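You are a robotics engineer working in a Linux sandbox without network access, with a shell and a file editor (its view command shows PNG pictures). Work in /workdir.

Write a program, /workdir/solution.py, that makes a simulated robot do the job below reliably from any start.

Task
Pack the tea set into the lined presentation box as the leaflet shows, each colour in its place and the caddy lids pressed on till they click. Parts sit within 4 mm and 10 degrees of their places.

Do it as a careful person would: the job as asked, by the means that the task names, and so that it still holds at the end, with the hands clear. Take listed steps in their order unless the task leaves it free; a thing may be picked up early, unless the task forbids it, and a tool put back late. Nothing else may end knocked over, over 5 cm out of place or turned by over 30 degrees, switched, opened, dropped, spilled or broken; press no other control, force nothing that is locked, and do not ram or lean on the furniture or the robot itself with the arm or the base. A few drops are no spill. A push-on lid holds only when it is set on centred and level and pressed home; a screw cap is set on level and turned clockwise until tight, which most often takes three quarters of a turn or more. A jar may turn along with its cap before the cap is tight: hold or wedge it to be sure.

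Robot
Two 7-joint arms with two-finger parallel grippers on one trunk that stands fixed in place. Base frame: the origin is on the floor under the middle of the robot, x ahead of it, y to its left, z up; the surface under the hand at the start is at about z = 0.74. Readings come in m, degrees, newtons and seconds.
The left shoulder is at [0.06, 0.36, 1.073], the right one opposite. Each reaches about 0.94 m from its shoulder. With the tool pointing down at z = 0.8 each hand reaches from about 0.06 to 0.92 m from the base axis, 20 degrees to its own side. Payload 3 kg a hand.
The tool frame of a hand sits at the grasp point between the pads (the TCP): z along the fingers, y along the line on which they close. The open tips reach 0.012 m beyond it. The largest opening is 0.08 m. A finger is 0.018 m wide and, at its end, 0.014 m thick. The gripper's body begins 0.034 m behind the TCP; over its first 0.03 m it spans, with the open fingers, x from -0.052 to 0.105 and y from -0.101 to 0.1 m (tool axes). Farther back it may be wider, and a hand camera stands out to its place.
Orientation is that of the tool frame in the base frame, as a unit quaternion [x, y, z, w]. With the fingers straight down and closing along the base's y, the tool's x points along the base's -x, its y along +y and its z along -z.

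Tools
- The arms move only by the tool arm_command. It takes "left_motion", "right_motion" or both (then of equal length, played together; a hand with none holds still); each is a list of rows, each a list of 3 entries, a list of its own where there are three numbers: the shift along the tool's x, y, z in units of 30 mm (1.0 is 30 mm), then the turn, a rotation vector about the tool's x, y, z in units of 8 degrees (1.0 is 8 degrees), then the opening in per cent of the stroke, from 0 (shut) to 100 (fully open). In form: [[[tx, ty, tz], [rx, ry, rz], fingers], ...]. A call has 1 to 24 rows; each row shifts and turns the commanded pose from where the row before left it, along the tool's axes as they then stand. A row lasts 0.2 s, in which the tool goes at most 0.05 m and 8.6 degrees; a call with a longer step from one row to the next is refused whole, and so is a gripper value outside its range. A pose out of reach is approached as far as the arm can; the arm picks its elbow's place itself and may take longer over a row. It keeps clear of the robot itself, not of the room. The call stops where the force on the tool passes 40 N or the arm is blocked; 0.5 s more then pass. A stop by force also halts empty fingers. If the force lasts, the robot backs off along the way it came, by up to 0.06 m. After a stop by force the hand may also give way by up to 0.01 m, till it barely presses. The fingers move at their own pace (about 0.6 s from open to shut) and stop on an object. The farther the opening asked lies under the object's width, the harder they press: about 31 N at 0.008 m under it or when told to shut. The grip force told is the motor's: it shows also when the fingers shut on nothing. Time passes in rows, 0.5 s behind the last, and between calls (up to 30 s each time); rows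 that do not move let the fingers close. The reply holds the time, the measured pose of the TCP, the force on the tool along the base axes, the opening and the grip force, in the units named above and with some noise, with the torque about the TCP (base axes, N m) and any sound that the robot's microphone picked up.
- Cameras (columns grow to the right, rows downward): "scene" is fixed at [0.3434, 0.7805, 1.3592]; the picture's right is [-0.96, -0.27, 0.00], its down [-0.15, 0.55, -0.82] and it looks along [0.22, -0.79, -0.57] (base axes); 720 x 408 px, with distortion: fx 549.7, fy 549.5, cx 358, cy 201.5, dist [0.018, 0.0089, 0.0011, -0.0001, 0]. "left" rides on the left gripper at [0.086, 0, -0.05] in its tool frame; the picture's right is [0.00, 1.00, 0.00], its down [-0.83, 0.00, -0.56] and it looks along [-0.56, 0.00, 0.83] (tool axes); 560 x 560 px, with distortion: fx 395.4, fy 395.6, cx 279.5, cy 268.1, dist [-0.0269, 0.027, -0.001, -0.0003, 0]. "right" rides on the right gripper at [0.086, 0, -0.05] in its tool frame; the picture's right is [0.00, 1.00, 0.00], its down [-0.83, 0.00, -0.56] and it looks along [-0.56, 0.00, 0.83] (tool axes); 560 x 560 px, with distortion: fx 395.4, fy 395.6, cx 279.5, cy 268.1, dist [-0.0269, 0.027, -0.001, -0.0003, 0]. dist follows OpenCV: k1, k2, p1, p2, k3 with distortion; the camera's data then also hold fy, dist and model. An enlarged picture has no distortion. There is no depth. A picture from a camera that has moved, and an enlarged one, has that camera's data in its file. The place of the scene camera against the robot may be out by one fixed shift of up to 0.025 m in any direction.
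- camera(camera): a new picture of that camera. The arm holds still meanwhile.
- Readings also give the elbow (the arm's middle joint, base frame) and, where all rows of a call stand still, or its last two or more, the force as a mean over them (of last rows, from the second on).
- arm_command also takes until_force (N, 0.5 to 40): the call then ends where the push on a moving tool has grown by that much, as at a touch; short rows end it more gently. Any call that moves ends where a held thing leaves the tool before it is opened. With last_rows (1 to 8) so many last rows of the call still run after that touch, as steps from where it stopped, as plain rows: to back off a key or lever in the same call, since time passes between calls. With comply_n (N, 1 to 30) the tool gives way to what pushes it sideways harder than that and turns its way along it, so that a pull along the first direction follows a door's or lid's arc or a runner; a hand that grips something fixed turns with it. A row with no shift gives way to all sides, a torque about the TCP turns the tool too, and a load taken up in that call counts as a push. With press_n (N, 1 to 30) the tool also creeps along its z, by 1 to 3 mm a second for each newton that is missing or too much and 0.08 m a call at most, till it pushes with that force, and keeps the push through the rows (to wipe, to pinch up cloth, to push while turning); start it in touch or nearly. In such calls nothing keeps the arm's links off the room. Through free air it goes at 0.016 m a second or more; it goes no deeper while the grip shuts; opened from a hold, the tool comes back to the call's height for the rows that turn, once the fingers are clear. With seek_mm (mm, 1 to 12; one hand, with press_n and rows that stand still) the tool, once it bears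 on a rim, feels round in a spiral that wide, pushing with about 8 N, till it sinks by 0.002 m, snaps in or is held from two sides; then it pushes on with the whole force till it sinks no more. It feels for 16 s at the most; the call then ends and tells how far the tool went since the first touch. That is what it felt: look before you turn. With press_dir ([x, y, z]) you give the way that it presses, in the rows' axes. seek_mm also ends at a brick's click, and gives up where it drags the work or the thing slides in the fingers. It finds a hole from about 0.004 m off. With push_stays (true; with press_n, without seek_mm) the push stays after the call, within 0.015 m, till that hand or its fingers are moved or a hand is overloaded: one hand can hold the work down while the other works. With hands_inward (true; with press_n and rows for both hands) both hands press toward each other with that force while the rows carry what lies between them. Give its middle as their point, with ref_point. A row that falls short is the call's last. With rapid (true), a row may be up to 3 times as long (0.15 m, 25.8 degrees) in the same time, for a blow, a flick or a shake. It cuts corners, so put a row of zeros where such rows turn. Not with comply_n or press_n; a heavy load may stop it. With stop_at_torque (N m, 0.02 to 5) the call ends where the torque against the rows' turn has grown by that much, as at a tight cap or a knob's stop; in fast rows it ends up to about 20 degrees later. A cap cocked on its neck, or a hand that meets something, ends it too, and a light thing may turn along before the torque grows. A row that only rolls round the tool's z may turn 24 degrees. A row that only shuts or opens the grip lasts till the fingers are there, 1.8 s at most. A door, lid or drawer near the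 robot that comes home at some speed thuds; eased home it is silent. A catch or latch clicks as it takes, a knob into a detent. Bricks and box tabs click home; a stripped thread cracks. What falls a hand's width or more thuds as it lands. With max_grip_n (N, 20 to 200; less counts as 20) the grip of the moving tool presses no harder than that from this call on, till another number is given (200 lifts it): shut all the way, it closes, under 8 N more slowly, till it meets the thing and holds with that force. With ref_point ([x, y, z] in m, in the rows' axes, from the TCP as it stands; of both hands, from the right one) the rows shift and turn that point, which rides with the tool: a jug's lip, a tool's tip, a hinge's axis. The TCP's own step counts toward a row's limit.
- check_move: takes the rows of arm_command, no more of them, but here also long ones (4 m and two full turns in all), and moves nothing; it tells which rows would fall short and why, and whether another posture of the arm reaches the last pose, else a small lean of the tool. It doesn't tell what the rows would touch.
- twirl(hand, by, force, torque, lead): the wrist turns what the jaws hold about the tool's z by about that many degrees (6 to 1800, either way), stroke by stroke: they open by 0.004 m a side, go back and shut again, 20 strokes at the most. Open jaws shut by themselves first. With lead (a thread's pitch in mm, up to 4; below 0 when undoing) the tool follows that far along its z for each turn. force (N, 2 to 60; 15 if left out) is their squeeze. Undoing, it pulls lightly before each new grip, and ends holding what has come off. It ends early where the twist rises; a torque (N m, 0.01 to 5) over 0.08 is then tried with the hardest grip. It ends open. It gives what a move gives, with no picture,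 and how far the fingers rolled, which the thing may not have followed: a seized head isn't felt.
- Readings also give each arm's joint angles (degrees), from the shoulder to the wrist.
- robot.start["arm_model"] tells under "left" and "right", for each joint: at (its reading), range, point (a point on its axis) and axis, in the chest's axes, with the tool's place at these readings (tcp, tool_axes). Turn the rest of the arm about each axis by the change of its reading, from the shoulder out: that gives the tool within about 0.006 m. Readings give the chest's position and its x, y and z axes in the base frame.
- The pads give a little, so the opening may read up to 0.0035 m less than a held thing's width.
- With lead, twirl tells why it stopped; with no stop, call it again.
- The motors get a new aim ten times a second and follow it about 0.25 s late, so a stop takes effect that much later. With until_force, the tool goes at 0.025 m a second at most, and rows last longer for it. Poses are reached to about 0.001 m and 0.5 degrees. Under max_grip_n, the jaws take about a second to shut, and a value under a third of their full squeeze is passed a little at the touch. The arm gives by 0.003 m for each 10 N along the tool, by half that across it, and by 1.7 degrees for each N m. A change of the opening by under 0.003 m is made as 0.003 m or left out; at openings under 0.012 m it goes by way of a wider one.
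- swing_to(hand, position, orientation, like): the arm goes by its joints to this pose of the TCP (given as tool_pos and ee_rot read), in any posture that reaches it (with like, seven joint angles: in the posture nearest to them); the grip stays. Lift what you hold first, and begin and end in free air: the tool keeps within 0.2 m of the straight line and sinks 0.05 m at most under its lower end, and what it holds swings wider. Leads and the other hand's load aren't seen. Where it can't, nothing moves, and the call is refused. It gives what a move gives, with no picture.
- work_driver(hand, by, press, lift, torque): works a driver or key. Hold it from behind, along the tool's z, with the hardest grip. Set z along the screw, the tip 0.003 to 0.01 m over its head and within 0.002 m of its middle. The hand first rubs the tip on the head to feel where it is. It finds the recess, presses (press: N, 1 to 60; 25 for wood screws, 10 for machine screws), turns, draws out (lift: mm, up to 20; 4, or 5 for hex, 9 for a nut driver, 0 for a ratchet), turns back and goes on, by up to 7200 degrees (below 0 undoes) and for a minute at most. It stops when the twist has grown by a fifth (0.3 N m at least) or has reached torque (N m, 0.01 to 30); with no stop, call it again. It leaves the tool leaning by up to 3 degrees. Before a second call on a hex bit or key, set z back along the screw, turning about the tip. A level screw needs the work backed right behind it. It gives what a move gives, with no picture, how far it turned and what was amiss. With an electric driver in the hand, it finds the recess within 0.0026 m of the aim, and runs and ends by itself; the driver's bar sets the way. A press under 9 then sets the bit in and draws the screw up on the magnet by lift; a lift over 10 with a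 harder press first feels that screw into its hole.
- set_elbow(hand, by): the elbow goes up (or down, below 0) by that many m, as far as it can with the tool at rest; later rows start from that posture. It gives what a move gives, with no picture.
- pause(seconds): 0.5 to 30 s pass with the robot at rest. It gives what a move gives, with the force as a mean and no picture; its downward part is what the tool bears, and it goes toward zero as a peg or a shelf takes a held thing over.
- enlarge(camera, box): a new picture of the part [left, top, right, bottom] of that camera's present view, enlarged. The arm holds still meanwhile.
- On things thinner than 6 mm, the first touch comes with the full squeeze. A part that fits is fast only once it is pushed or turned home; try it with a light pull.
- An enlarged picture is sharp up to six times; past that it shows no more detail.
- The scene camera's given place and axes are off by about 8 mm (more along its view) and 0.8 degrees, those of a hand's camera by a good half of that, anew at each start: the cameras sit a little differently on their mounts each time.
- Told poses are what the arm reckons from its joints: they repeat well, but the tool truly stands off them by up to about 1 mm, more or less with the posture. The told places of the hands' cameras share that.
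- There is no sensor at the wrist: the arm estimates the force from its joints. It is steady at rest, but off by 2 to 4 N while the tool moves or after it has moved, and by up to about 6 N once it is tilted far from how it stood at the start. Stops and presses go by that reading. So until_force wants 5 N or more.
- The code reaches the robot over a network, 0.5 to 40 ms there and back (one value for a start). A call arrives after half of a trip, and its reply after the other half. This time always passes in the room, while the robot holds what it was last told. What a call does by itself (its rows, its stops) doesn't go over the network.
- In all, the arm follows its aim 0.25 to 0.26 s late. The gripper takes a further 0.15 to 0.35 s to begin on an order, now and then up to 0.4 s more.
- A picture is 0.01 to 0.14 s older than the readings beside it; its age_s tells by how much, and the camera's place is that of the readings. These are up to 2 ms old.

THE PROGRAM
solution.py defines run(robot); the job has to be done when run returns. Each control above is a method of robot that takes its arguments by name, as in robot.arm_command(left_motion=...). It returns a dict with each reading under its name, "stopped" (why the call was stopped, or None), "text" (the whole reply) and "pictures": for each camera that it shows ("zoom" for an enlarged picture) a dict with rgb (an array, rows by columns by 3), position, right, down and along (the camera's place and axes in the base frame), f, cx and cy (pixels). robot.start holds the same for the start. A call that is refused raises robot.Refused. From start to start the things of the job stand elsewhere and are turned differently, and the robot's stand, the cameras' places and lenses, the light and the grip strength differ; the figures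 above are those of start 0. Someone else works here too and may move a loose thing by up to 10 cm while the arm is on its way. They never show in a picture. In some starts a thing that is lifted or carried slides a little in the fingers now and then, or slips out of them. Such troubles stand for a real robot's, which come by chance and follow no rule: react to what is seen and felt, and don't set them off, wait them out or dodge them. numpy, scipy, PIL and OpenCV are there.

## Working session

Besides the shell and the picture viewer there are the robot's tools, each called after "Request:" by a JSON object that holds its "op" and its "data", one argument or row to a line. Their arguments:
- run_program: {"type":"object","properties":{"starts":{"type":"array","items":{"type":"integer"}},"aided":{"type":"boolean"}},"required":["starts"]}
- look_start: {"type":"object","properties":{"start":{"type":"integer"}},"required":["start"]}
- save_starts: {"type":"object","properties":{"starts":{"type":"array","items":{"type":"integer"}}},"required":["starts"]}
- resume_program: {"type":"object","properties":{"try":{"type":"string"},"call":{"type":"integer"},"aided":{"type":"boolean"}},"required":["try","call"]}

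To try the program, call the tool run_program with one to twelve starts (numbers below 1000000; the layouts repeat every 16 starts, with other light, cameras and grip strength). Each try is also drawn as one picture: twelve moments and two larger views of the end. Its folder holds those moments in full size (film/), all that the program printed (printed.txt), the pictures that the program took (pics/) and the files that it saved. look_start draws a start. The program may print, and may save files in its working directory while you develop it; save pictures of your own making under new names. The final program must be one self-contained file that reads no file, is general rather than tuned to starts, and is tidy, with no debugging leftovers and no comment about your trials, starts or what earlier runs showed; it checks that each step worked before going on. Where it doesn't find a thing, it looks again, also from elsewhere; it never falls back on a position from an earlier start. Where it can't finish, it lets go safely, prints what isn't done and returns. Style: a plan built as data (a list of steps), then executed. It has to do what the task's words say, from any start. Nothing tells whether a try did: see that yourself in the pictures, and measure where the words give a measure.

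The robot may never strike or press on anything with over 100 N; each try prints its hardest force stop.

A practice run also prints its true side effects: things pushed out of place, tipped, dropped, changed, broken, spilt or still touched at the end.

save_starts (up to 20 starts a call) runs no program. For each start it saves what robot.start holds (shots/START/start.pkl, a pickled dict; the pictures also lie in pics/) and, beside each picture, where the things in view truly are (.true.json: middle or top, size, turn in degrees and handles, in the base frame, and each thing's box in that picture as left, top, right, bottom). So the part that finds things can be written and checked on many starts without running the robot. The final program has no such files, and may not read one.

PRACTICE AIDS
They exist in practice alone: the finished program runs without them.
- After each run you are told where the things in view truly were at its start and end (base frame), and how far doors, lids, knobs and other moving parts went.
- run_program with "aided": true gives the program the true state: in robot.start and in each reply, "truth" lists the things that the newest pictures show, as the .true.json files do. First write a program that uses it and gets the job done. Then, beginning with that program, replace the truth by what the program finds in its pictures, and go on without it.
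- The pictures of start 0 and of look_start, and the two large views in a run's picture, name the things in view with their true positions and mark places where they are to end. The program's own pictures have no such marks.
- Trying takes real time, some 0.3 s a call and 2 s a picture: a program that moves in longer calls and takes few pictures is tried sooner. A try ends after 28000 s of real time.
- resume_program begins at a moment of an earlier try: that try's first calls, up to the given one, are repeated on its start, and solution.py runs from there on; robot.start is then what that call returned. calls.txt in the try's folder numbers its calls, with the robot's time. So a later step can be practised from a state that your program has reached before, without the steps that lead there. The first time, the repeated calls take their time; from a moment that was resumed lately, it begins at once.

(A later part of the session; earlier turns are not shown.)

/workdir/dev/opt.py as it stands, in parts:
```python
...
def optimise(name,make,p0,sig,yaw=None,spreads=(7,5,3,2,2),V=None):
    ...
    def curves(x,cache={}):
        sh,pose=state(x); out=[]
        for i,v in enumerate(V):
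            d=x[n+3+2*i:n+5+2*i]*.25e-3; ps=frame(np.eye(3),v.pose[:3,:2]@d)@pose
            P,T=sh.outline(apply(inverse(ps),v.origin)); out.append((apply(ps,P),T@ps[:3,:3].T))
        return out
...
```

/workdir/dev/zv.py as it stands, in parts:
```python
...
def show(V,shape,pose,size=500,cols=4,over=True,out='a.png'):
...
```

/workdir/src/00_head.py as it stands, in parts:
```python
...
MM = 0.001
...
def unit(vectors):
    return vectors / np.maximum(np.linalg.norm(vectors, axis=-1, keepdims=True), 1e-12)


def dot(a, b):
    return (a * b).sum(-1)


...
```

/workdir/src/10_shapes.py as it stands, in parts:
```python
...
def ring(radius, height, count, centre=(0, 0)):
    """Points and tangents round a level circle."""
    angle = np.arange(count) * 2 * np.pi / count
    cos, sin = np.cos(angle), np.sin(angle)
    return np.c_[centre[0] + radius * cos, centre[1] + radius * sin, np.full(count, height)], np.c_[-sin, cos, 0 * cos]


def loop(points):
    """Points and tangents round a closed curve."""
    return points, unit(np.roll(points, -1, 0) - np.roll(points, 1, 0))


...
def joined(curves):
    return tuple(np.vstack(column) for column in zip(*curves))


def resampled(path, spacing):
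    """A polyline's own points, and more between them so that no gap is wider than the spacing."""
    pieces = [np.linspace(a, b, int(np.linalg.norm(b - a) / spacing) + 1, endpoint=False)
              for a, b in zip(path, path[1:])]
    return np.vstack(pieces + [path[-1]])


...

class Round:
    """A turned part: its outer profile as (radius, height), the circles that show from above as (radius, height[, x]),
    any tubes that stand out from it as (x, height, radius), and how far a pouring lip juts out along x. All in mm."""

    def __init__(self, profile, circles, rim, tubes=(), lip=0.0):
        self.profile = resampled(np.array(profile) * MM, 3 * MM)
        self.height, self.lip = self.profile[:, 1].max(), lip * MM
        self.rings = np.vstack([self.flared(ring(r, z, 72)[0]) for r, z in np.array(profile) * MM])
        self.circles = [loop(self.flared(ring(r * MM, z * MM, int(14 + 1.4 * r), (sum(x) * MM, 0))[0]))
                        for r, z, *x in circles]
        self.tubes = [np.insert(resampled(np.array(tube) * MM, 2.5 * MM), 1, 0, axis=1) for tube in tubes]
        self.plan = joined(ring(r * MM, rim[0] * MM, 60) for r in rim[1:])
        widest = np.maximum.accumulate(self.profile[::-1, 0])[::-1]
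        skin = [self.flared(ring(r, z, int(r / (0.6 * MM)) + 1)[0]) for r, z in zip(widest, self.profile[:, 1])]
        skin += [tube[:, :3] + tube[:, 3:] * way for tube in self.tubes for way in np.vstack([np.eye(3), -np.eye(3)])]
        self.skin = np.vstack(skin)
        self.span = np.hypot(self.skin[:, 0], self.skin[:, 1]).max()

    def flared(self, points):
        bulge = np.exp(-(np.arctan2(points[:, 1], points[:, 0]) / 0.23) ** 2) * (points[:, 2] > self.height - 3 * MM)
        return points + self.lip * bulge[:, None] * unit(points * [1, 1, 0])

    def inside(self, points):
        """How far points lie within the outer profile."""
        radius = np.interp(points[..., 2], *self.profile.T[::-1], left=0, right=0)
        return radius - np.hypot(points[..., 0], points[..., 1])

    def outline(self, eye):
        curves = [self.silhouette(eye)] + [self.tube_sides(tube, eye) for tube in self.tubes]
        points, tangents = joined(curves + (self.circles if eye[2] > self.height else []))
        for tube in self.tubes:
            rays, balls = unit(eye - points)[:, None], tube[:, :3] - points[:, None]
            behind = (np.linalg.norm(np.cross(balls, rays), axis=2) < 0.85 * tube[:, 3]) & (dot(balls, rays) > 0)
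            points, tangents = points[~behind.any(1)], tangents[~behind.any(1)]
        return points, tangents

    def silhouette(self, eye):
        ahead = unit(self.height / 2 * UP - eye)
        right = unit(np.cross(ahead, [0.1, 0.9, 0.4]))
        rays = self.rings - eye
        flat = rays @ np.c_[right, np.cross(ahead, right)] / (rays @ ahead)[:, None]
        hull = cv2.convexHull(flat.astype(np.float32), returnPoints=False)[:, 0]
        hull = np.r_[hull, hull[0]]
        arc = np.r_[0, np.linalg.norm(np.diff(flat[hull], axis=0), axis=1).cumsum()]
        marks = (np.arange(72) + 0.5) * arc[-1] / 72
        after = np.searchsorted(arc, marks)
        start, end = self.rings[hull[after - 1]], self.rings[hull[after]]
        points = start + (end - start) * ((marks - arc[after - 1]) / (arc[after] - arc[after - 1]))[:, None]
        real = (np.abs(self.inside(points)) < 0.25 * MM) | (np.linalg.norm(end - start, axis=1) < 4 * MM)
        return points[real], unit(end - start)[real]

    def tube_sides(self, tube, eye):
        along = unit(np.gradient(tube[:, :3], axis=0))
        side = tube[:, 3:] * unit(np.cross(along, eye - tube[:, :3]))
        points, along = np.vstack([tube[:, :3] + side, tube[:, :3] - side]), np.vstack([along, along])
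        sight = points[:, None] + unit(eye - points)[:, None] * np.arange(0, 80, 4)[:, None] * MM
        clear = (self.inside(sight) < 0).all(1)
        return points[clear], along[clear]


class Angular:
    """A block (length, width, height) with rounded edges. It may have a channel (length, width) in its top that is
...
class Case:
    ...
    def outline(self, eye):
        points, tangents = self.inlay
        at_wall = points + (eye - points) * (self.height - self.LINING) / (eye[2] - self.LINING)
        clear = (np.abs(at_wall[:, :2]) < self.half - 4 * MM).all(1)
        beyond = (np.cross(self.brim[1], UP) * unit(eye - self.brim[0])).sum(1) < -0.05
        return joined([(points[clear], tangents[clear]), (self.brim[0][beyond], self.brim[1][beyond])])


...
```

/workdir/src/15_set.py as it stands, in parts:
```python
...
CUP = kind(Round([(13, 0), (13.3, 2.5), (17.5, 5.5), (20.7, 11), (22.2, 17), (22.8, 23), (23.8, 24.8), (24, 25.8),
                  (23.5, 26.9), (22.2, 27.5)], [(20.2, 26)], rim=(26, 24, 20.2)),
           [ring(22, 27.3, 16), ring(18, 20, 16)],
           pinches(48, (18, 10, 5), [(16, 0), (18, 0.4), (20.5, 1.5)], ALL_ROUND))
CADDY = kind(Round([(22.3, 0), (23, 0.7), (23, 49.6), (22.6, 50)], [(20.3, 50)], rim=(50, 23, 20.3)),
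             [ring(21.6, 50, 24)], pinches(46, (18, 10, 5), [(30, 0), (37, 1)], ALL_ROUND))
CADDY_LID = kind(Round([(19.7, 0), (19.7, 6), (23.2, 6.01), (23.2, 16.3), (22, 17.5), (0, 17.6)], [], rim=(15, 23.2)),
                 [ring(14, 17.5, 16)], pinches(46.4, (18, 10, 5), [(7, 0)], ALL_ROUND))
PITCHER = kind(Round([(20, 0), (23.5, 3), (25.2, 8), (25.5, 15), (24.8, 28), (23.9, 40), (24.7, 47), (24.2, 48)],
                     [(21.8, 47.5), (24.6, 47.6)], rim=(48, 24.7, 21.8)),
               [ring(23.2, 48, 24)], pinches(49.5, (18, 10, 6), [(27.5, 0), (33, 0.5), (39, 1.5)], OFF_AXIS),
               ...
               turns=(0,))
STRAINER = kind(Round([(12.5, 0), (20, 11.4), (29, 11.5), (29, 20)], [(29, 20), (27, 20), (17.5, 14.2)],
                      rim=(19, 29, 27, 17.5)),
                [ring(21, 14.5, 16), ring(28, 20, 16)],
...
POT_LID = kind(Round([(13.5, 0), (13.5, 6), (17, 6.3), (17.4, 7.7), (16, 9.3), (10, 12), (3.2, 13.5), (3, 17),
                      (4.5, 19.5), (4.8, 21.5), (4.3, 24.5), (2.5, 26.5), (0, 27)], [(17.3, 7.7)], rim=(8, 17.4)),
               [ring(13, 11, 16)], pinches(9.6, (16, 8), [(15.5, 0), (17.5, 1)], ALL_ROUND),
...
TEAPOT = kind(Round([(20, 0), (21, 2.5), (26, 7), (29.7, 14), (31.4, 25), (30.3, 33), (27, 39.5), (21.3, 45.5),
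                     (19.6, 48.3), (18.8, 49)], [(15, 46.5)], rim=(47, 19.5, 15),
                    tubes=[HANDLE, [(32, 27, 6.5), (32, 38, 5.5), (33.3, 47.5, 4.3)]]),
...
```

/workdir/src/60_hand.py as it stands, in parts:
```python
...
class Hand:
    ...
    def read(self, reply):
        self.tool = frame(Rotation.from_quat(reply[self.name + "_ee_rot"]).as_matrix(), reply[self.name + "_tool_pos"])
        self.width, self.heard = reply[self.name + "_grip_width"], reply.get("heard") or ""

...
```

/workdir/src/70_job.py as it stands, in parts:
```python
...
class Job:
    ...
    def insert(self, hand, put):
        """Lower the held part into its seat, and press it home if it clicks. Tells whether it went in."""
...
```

View /workdir/dev/a.png

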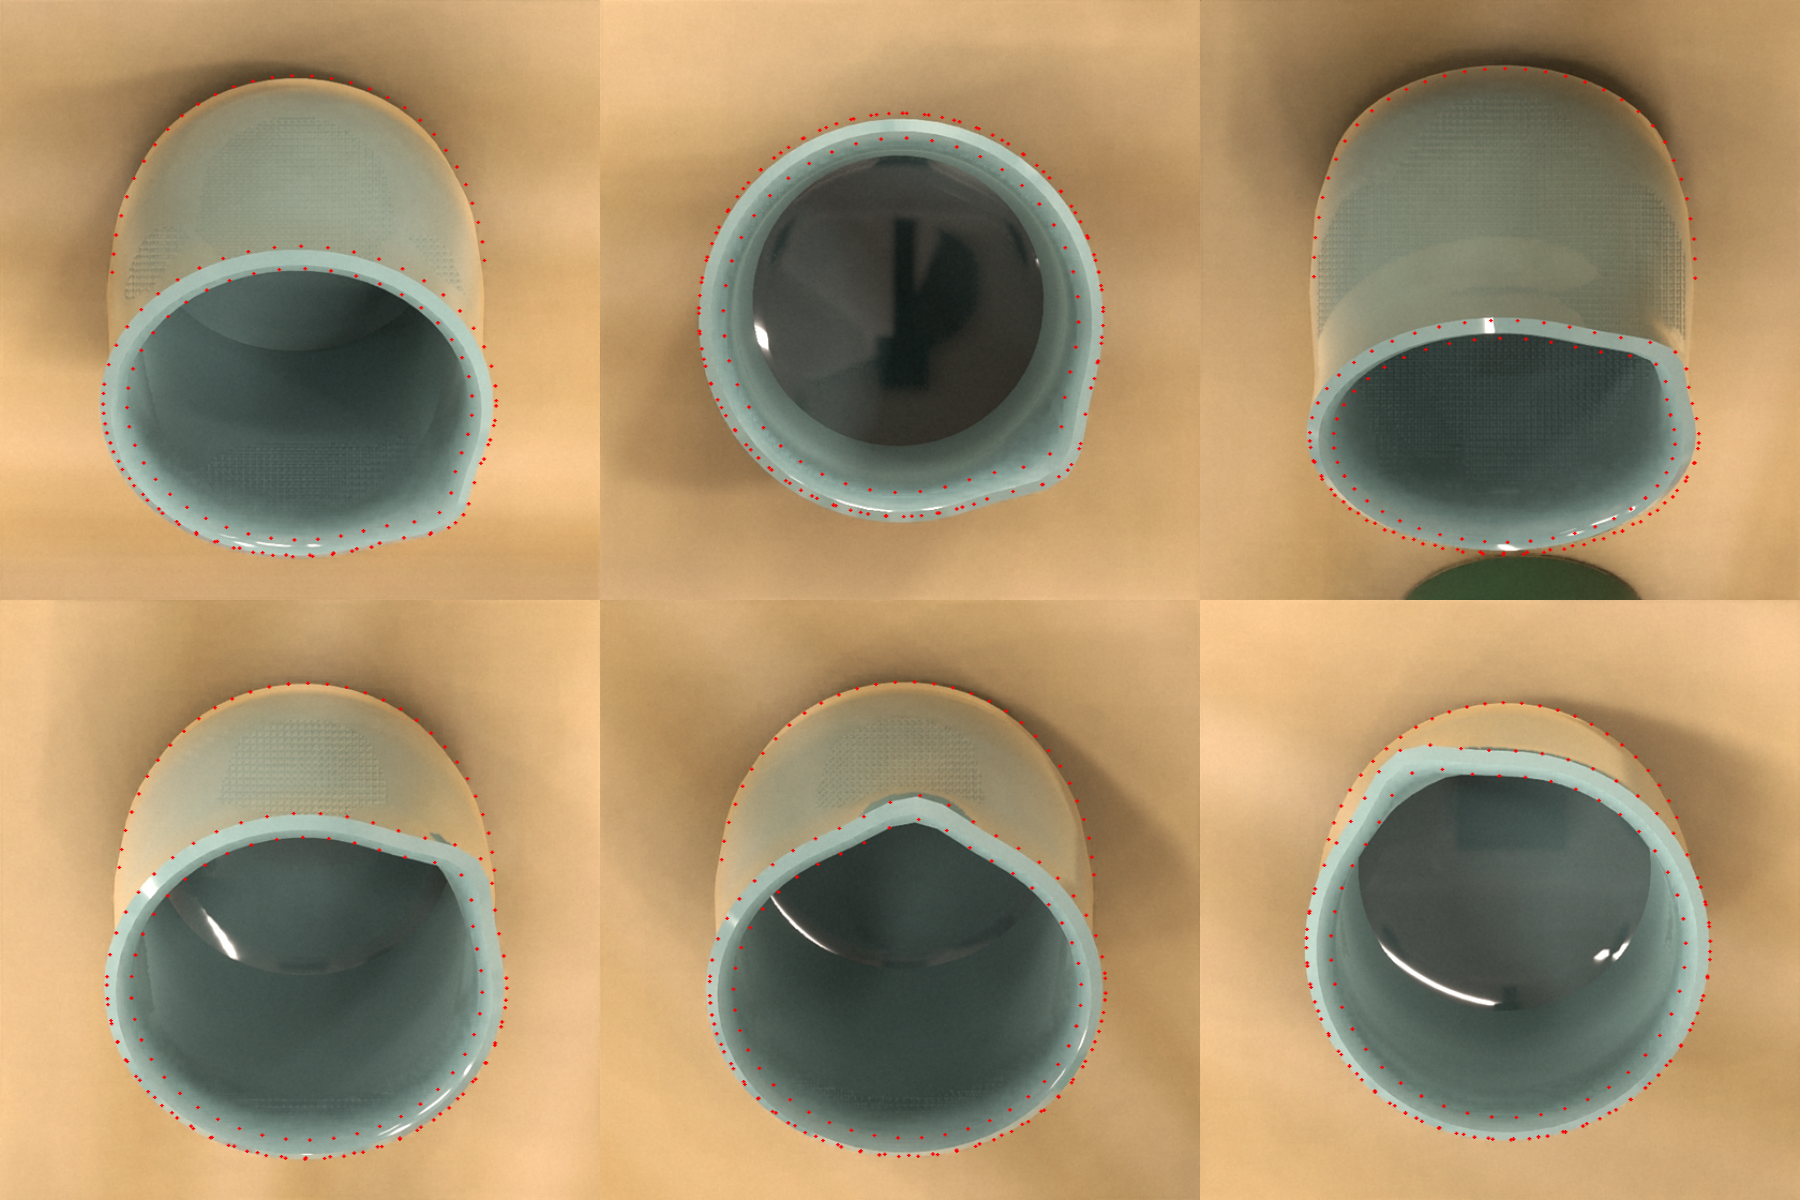

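```bash
cd /workdir; python3 - <<'E'
s=open('src/10_shapes.py').read()
a=s.index('class Round:'); b=s.index('    def inside(self')
new='''class Round:
    """A turned part, in mm: its outer profile as (radius, height), and as `mouth` a height and the radii that show
    there from above. It may have sharp circles (radius, height[, x]), rounded brims of which only the near side
    shows, tubes that stand out from it (x, height, radius), and a beak that juts out from its top along x."""

    def __init__(self, profile, mouth, circles=(), brims=(), tubes=(), beak=0.0):
        self.profile = resampled(np.array(profile) * MM, 3 * MM)
        self.height, self.beak = self.profile[:, 1].max(), beak * MM
        self.rings = np.vstack([self.flared(ring(r, z, 72)[0]) for r, z in np.array(profile) * MM])
        self.circles = [ring(r * MM, z * MM, int(14 + 1.4 * r), (sum(x) * MM, 0)) for r, z, *x in circles]
        self.brims = [loop(self.flared(ring(r * MM, z * MM, 60)[0])) for r, z in brims]
        self.tubes = [np.insert(resampled(np.array(tube) * MM, 2.5 * MM), 1, 0, axis=1) for tube in tubes]
        self.plan = joined(ring(r * MM, mouth[0] * MM, 60) for r in mouth[1:])
        widest = np.maximum.accumulate(self.profile[::-1, 0])[::-1]
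        skin = [self.flared(ring(r, z, int(r / (0.6 * MM)) + 1)[0]) for r, z in zip(widest, self.profile[:, 1])]
        skin += [tube[:, :3] + tube[:, 3:] * way for tube in self.tubes for way in np.vstack([np.eye(3), -np.eye(3)])]
        self.skin = np.vstack(skin)
        self.span = np.hypot(self.skin[:, 0], self.skin[:, 1]).max()

    def flared(self, points):
        bulge = np.exp(-(np.arctan2(points[:, 1], points[:, 0]) / 0.23) ** 2) * (points[:, 2] > self.height - 3 * MM)
        return points + self.beak * bulge[:, None] * unit(points * [1, 1, 0])

'''
s=s[:a]+new+s[b:]
s=s.replace('''        points, tangents = joined(curves + (self.circles if eye[2] > self.height else []))
''','''        if eye[2] > self.height:
            curves += self.circles
            for points, tangents in self.brims:
                near = dot(unit(points * [1, 1, 0]), unit(eye - points)) > 0.05
                curves.append((points[near], tangents[near]))
        points, tangents = joined(curves)
''')
open('src/10_shapes.py','w').write(s)
s=open('src/15_set.py').read()
s=s.replace("[(20.2, 26)], rim=(26, 24, 20.2)","mouth=(26, 24, 20.2), brims=[(20.2, 26)]").replace("[(20.3, 50)], rim=(50, 23, 20.3)","mouth=(50, 23, 20.3), circles=[(20.3, 50)]").replace("[], rim=(15, 23.2)","mouth=(15, 23.2)")
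s=s.replace("[(21.8, 47.5), (24.6, 47.6)], rim=(48, 24.7, 21.8)","mouth=(48, 24.7, 21.8)").replace("[(29, 20), (27, 20), (17.5, 14.2)],\n                      rim=(19, 29, 27, 17.5)","mouth=(19, 29, 27, 17.5)").replace("[(17.3, 7.7)], rim=(8, 17.4)","mouth=(8, 17.4)").replace("[(15, 46.5)], rim=(47, 19.5, 15)","mouth=(47, 19.5, 15)")
open('src/15_set.py','w').write(s)
E
cat > dev/q.py <<'E'
from opt import *
ims=[]
def keep(V,sh,pose,idx): show([V[i] for i in idx],sh,pose); ims.append(cv2.imread('a.png'))
Z=[0,3,8,15,22,30,38,44]
def make(p): return Round([*zip(p[:8],Z),(p[8],p[9]-.6),(p[8]-.01,p[9])],(48,25,22),brims=[(p[10],p[9]),(p[8],p[9]-.3)],beak=p[11])
p,sh,pose,V=optimise('pitcher',make,[21,24.3,25.9,26.2,25.8,25,24.3,24.4,25.1,48,22.5,3.4],[1,1,.7,.7,.7,.7,.7,.7,.7,.3,.7,1],yaw=48)
def make(p): return Round([(p[0],0),(20,p[1]-.1),(p[2],p[1]),(p[2],p[3])],(19,29),circles=[(p[4],p[3]),(p[5],p[6]),(p[7],p[8])],brims=[(p[2],p[3])])
p,sh,pose,V=optimise('strainer',make,[12.5,12.5,29,20,27,17.7,14.3,11.5,2],[.5,1,.5,.5,.5,.5,1,.7,1.5]); keep(V,sh,pose,(0,1,2,5))
def make(p): return Round([(p[0],0),(p[0],6),(p[1]-.4,p[2]-1.2),(p[1],p[2]),(p[3],p[2]+1.6),(10,p[4]),(3.2,13.5),(3,17),(4.5,19.5),(5,21.5),(4.5,24.5),(2.5,26.5),(0,p[5])],(8,17.4),circles=[(p[6],p[7],p[8])],brims=[(p[1]-.1,p[2]+.3)])
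p,sh,pose,V=optimise('pot lid',make,[13.5,17.6,7.7,16.2,12,27,1.7,12,8.8],[.5,.5,1,.5,.5,.5,.3,1,.7],yaw=-96); keep(V,sh,pose,(1,2,3,7))
def make(p): return Angular(p[:3],p[3],disc=p[4])
p,sh,pose,V=optimise('coaster 1',make,[7,54,54,1.5,19],[.3,.5,.5,.5,1]); keep(V,sh,pose,(0,1,3,5))
cv2.imwrite('a.png',np.vstack(ims))
def make(p): return Angular(p[:3],p[3],channel=p[4:6])
p,sh,pose,V=optimise('scoop',make,[114,16,20,.5,101,10],[1,.5,.5,.3,1.5,.5])
def make(p): return Round([(p[0],0),(p[0],p[1]-.01),(p[2],p[1]),(p[2],p[3]-p[4]),(p[2]-.3*p[4],p[3]-.3*p[4]),(p[2]-p[4],p[3]),(0,p[3]+.1)],(15,23))
p,sh,pose,V=optimise('red lid',make,[19.5,6,23,17.5,1.5],[.5,.7,.3,.5,.5])
Z=[0,2.5,5.5,11,17,23]
def make(p): return Round([*zip(p[:6],Z),(p[6]-.4,p[7]-3),(p[6],p[7]-1.9),(p[6]-.55,p[7]-.55),(p[6]-1.9,p[7])],(26,24),brims=[(p[8],p[9]),(p[10],p[11])])
p,sh,pose,V=optimise('white cup',make,[13,13.3,17.5,21,22.4,22.8,24.1,27.7,20.2,26.3,23.9,25],[.3,.3,1,1,.7,.5,.5,.5,.5,.7,.5,.7])
E
cd dev; export OMP_NUM_THREADS=1 OPENBLAS_NUM_THREADS=1; python3 q.py
```

```text
pitcher median |r| mm 0.048 [0.4201 0.0444] 47.8 plain score 0.85 view offs 0.67
[21.0, 24.5, 25.7, 26.3, 25.8, 25.0, 24.3, 24.4, 25.1, 47.6, 22.1, 3.2]
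strainer median |r| mm 0.021 [ 0.3594 -0.0297] -0.5 plain score 0.94 view offs 0.38
[12.5, 12.7, 29.0, 20.0, 26.9, 17.9, 14.5, 11.5, 3.3]
pot lid median |r| mm 0.090 [0.6128 0.2262] -95.1 plain score 0.84 view offs 1.0
[13.6, 17.8, 7.1, 16.2, 12.0, 27.0, 1.7, 12.0, 8.7]
coaster 1 median |r| mm 0.062 [0.4662 0.1182] 140.2 plain score 0.82 view offs 0.77
[7.1, 54.2, 54.1, 1.8, 20.1]
scoop median |r| mm 0.067 [ 0.5402 -0.2556] -70.2 plain score 0.92 view offs 0.41
[113.9, 15.7, 19.3, 0.6, 102.1, 10.3]
red lid median |r| mm 0.025 [ 0.4299 -0.2799] 0.5 plain score 0.91 view offs 0.24
[18.9, 5.9, 23.1, 17.0, 1.4]
white cup median |r| mm 0.053 [0.4132 0.1735] -0.0 plain score 0.86 view offs 0.59
[13.0, 13.3, 18.7, 21.5, 22.4, 22.8, 24.2, 27.8, 20.2, 26.0, 24.1, 25.7]
```

View /workdir/dev/a.png

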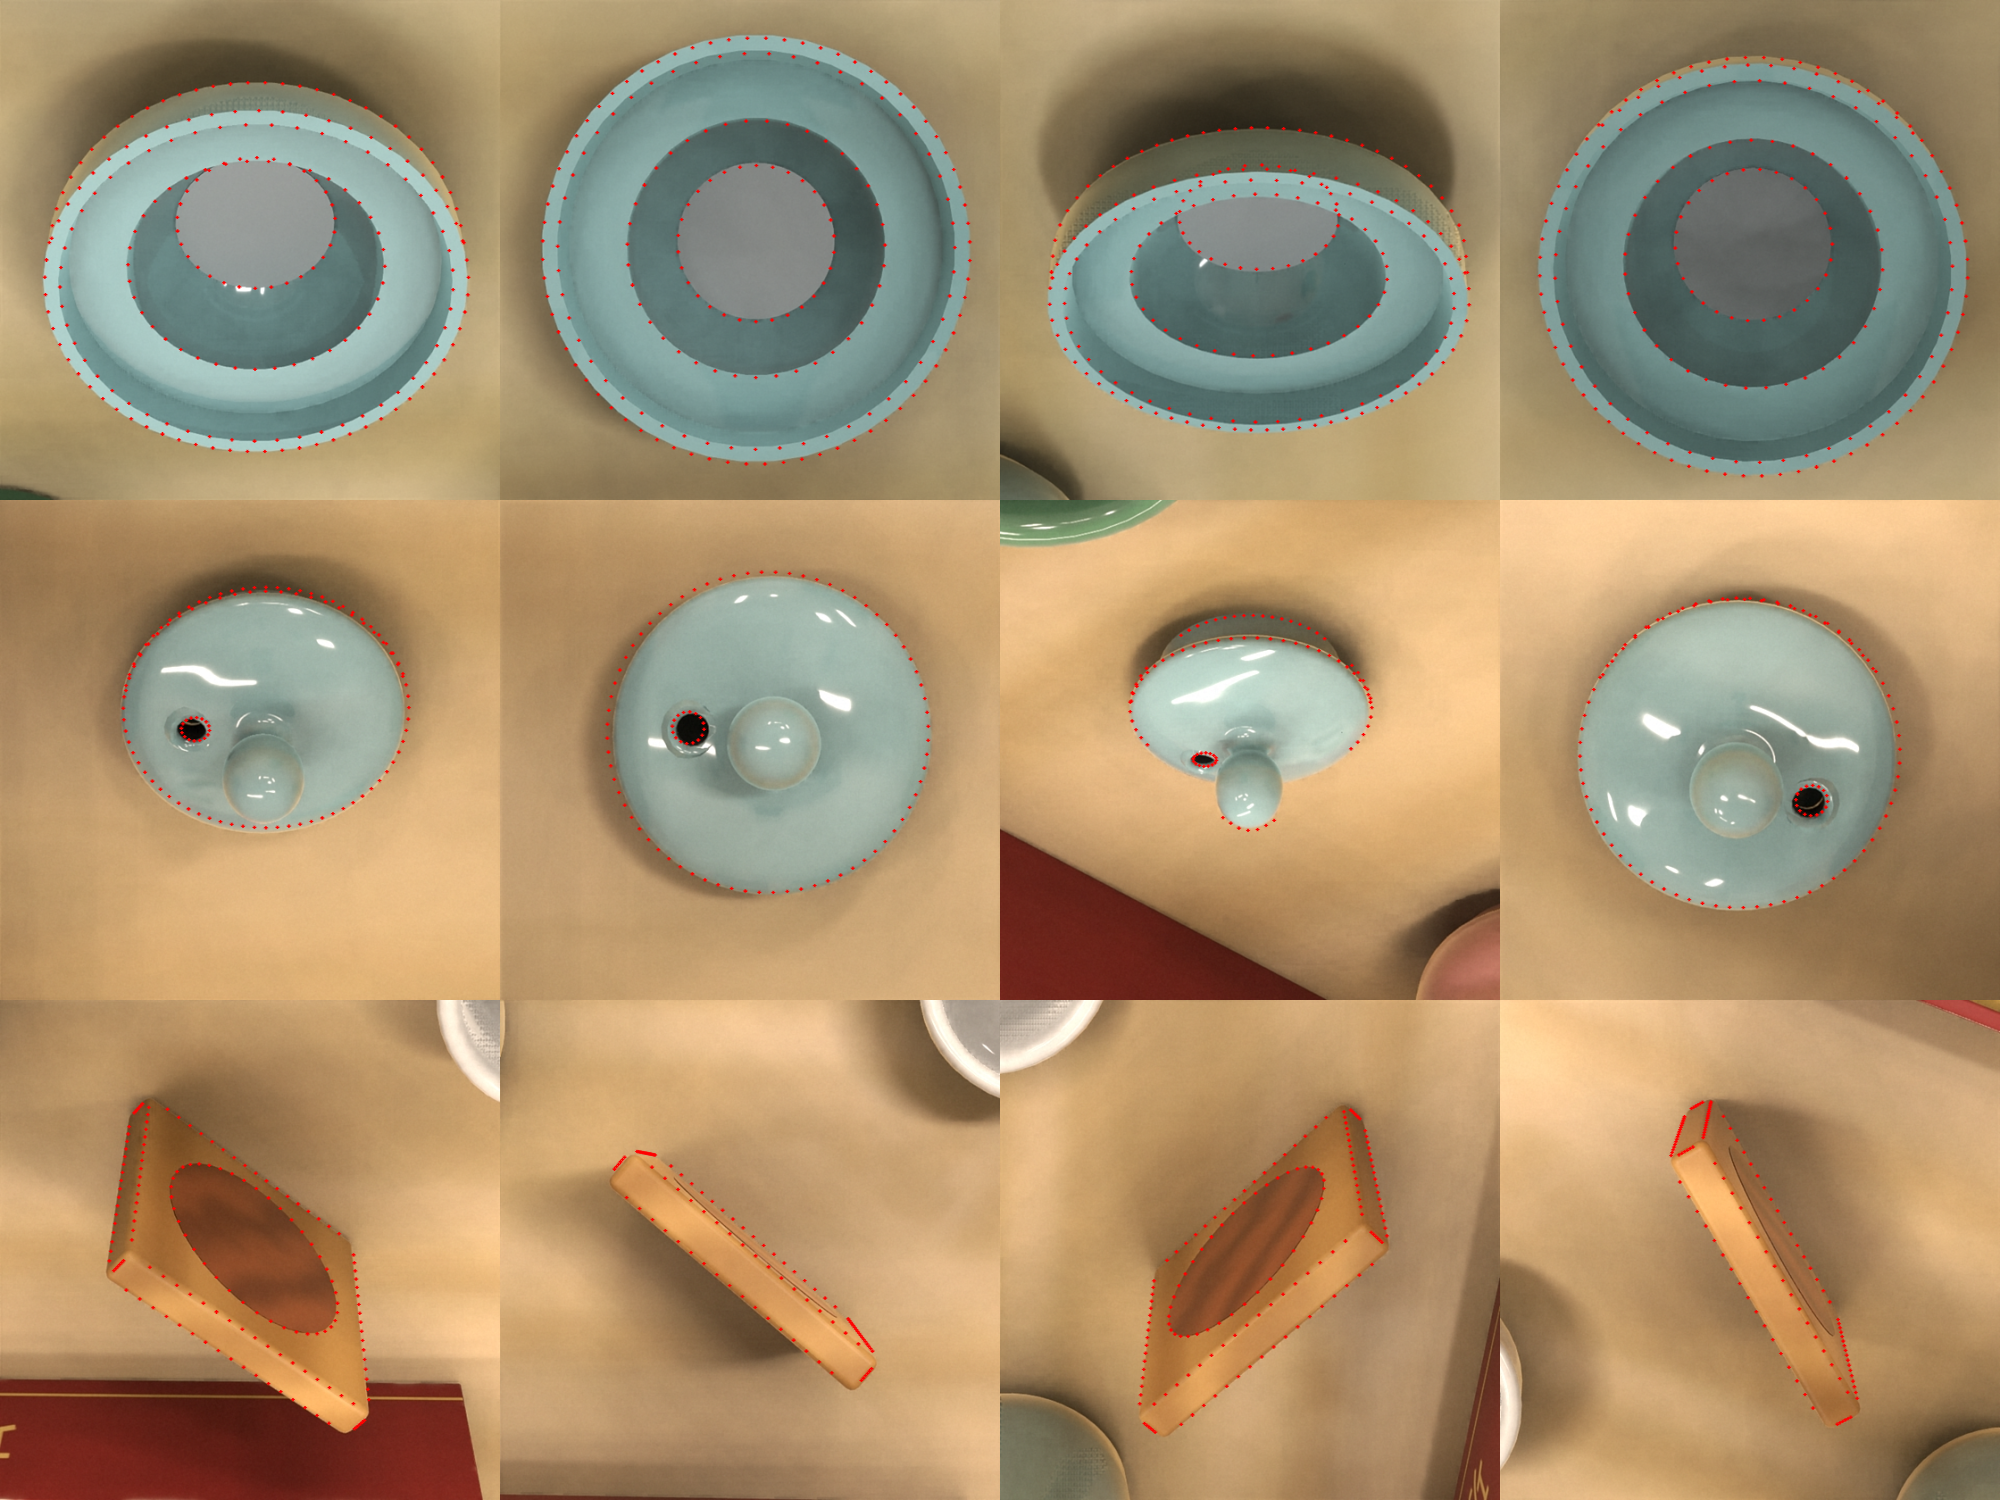

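```bash
cd /workdir; python3 - <<'E'
s=open('src/10_shapes.py').read()
s=s.replace('''        self.brims = [loop''','''        self.openings = np.array([circle for circle in circles if len(circle) == 2]).reshape(-1, 2) * MM
        self.brims = [loop''')
s=s.replace('''            curves += self.circles
''','''            curves += [sifted(circle, self.shows_through(circle[0], eye)) for circle in self.circles]
''')
s=s.replace('''            for points, tangents in self.brims:
                near = dot(unit(points * [1, 1, 0]), unit(eye - points)) > 0.05
                curves.append((points[near], tangents[near]))
        points, tangents = joined(curves)
        for tube in self.tubes:
            rays, balls = unit(eye - points)[:, None], tube[:, :3] - points[:, None]
            behind = (np.linalg.norm(np.cross(balls, rays), axis=2) < 0.85 * tube[:, 3]) & (dot(balls, rays) > 0)
            points, tangents = points[~behind.any(1)], tangents[~behind.any(1)]
        return points, tangents
''','''            curves += [sifted(brim, dot(unit(brim[0] * [1, 1, 0]), unit(eye - brim[0])) > 0.05) for brim in self.brims]
        curve = joined(curves)
        for tube in self.tubes:
            rays, balls = unit(eye - curve[0])[:, None], tube[:, :3] - curve[0][:, None]
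            covers = (np.linalg.norm(np.cross(balls, rays), axis=2) < 0.85 * tube[:, 3]) & (dot(balls, rays) > 3 * MM)
            curve = sifted(curve, ~covers.any(1))
        return curve

    def shows_through(self, points, eye):
        """Whether each point is seen through all the openings above it."""
        share = (self.openings[:, 1] - points[:, 2:]) / (eye[2] - points[:, 2:])
        passing = np.linalg.norm(points[:, None, :2] + share[..., None] * (eye - points)[:, None, :2], axis=2)
        return ((passing < self.openings[:, 0] - 0.5 * MM) | (share < 1e-6)).all(1)
''')
s=s.replace('''def resampled(''','''def sifted(curve, keep):
    return curve[0][keep], curve[1][keep]


def resampled(''')
s=s.replace("        return points[real], unit(end - start)[real]","        return sifted((points, unit(end - start)), real)")
s=s.replace('''        clear = (self.inside(sight) < 0).all(1)
        return points[clear], along[clear]''','''        return sifted((points, along), (self.inside(sight) < 0).all(1))''')
s=s.replace('''        points, tangents = self.inlay
        at_wall''','''        points = self.inlay[0]
        at_wall''').replace("joined([(points[clear], tangents[clear]), (self.brim[0][beyond], self.brim[1][beyond])])","joined([sifted(self.inlay, clear), sifted(self.brim, beyond)])")
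open('src/10_shapes.py','w').write(s)
E
cat > dev/q.py <<'E'
from opt import *
Z=[0,2.5,7,13,19,25,31,37,42,45.5]
A=np.radians([125,100,75,50,25,0,-25,-50,-75,-100,-120])
def handle(p): return [(-34-r*np.cos(a),28.5+r*np.sin(a),t) for a,r,t in zip(A,p[:11],np.interp(A[::-1],np.radians([-120,0,125]),p[11:14])[::-1])]
def make(p):
    return Round([*zip(p[:10],Z),(p[10]+.6,p[11]-.8),(p[10],p[11])],(47,19.5,15),circles=[(p[12],p[13]),(p[14],p[11]),(p[15],p[16],p[17])],
       tubes=[handle(p[18:32]),[(p[32],27,p[33]),(p[34],38,p[35]),(p[36],47.5,p[37])]])
p0=[20,21,26,29.5,31.2,31.6,30.9,28.5,25,21.5, 18.9,48.7, 15,46,17.8,2.4,50,33.5]+[13,12.5,12.3,12.3,12.3,12.3,12.3,12.5,13,13.5,14]+[5.5,4.5,5.5]+[30,9,31.5,6.5,33.3,4.2]
sig=[1,1,1,1,.7,.7,.7,.7,1,1,.7,.7,.5,.7,.7,.4,1,1]+[1.5]*11+[.8]*3+[1.5,1.5,1.5,1.2,1,1]
p,sh,pose,V=optimise('teapot',make,p0,sig,spreads=(10,8,7,5,3,2,2)); show(V,sh,pose); print(np.round(handle(p[18:32]),1).tolist())
E
cd dev; export OMP_NUM_THREADS=1 OPENBLAS_NUM_THREADS=1; python3 q.py
```

```text
teapot median |r| mm 0.076 [0.7655 0.2848] -99.3 plain score 0.79 view offs 1.01
[20.1, 21.0, 27.2, 30.1, 31.6, 32.0, 31.0, 28.9, 25.9, 21.5, 18.4, 48.7, 15.1, 46.7, 18.3, 1.8, 49.4, 33.9, 12.9, 12.8, 14.5, 15.0, 13.9, 12.8, 12.5, 12.4, 13.2, 15.7, 13.1, 4.9, 3.6, 5.9, 30.1, 10.5, 30.0, 8.6, 34.9, 4.2]
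[[-26.6, 39.1, 5.9], [-31.8, 41.1, 5.4], [-37.8, 42.5, 5.0], [-43.6, 40.0, 4.5], [-46.6, 34.4, 4.1], [-46.8, 28.5, 3.6], [-45.3, 23.2, 3.9], [-41.9, 19.0, 4.2], [-37.4, 15.7, 4.4], [-31.3, 13.0, 4.7], [-27.5, 17.2, 4.9]]
```

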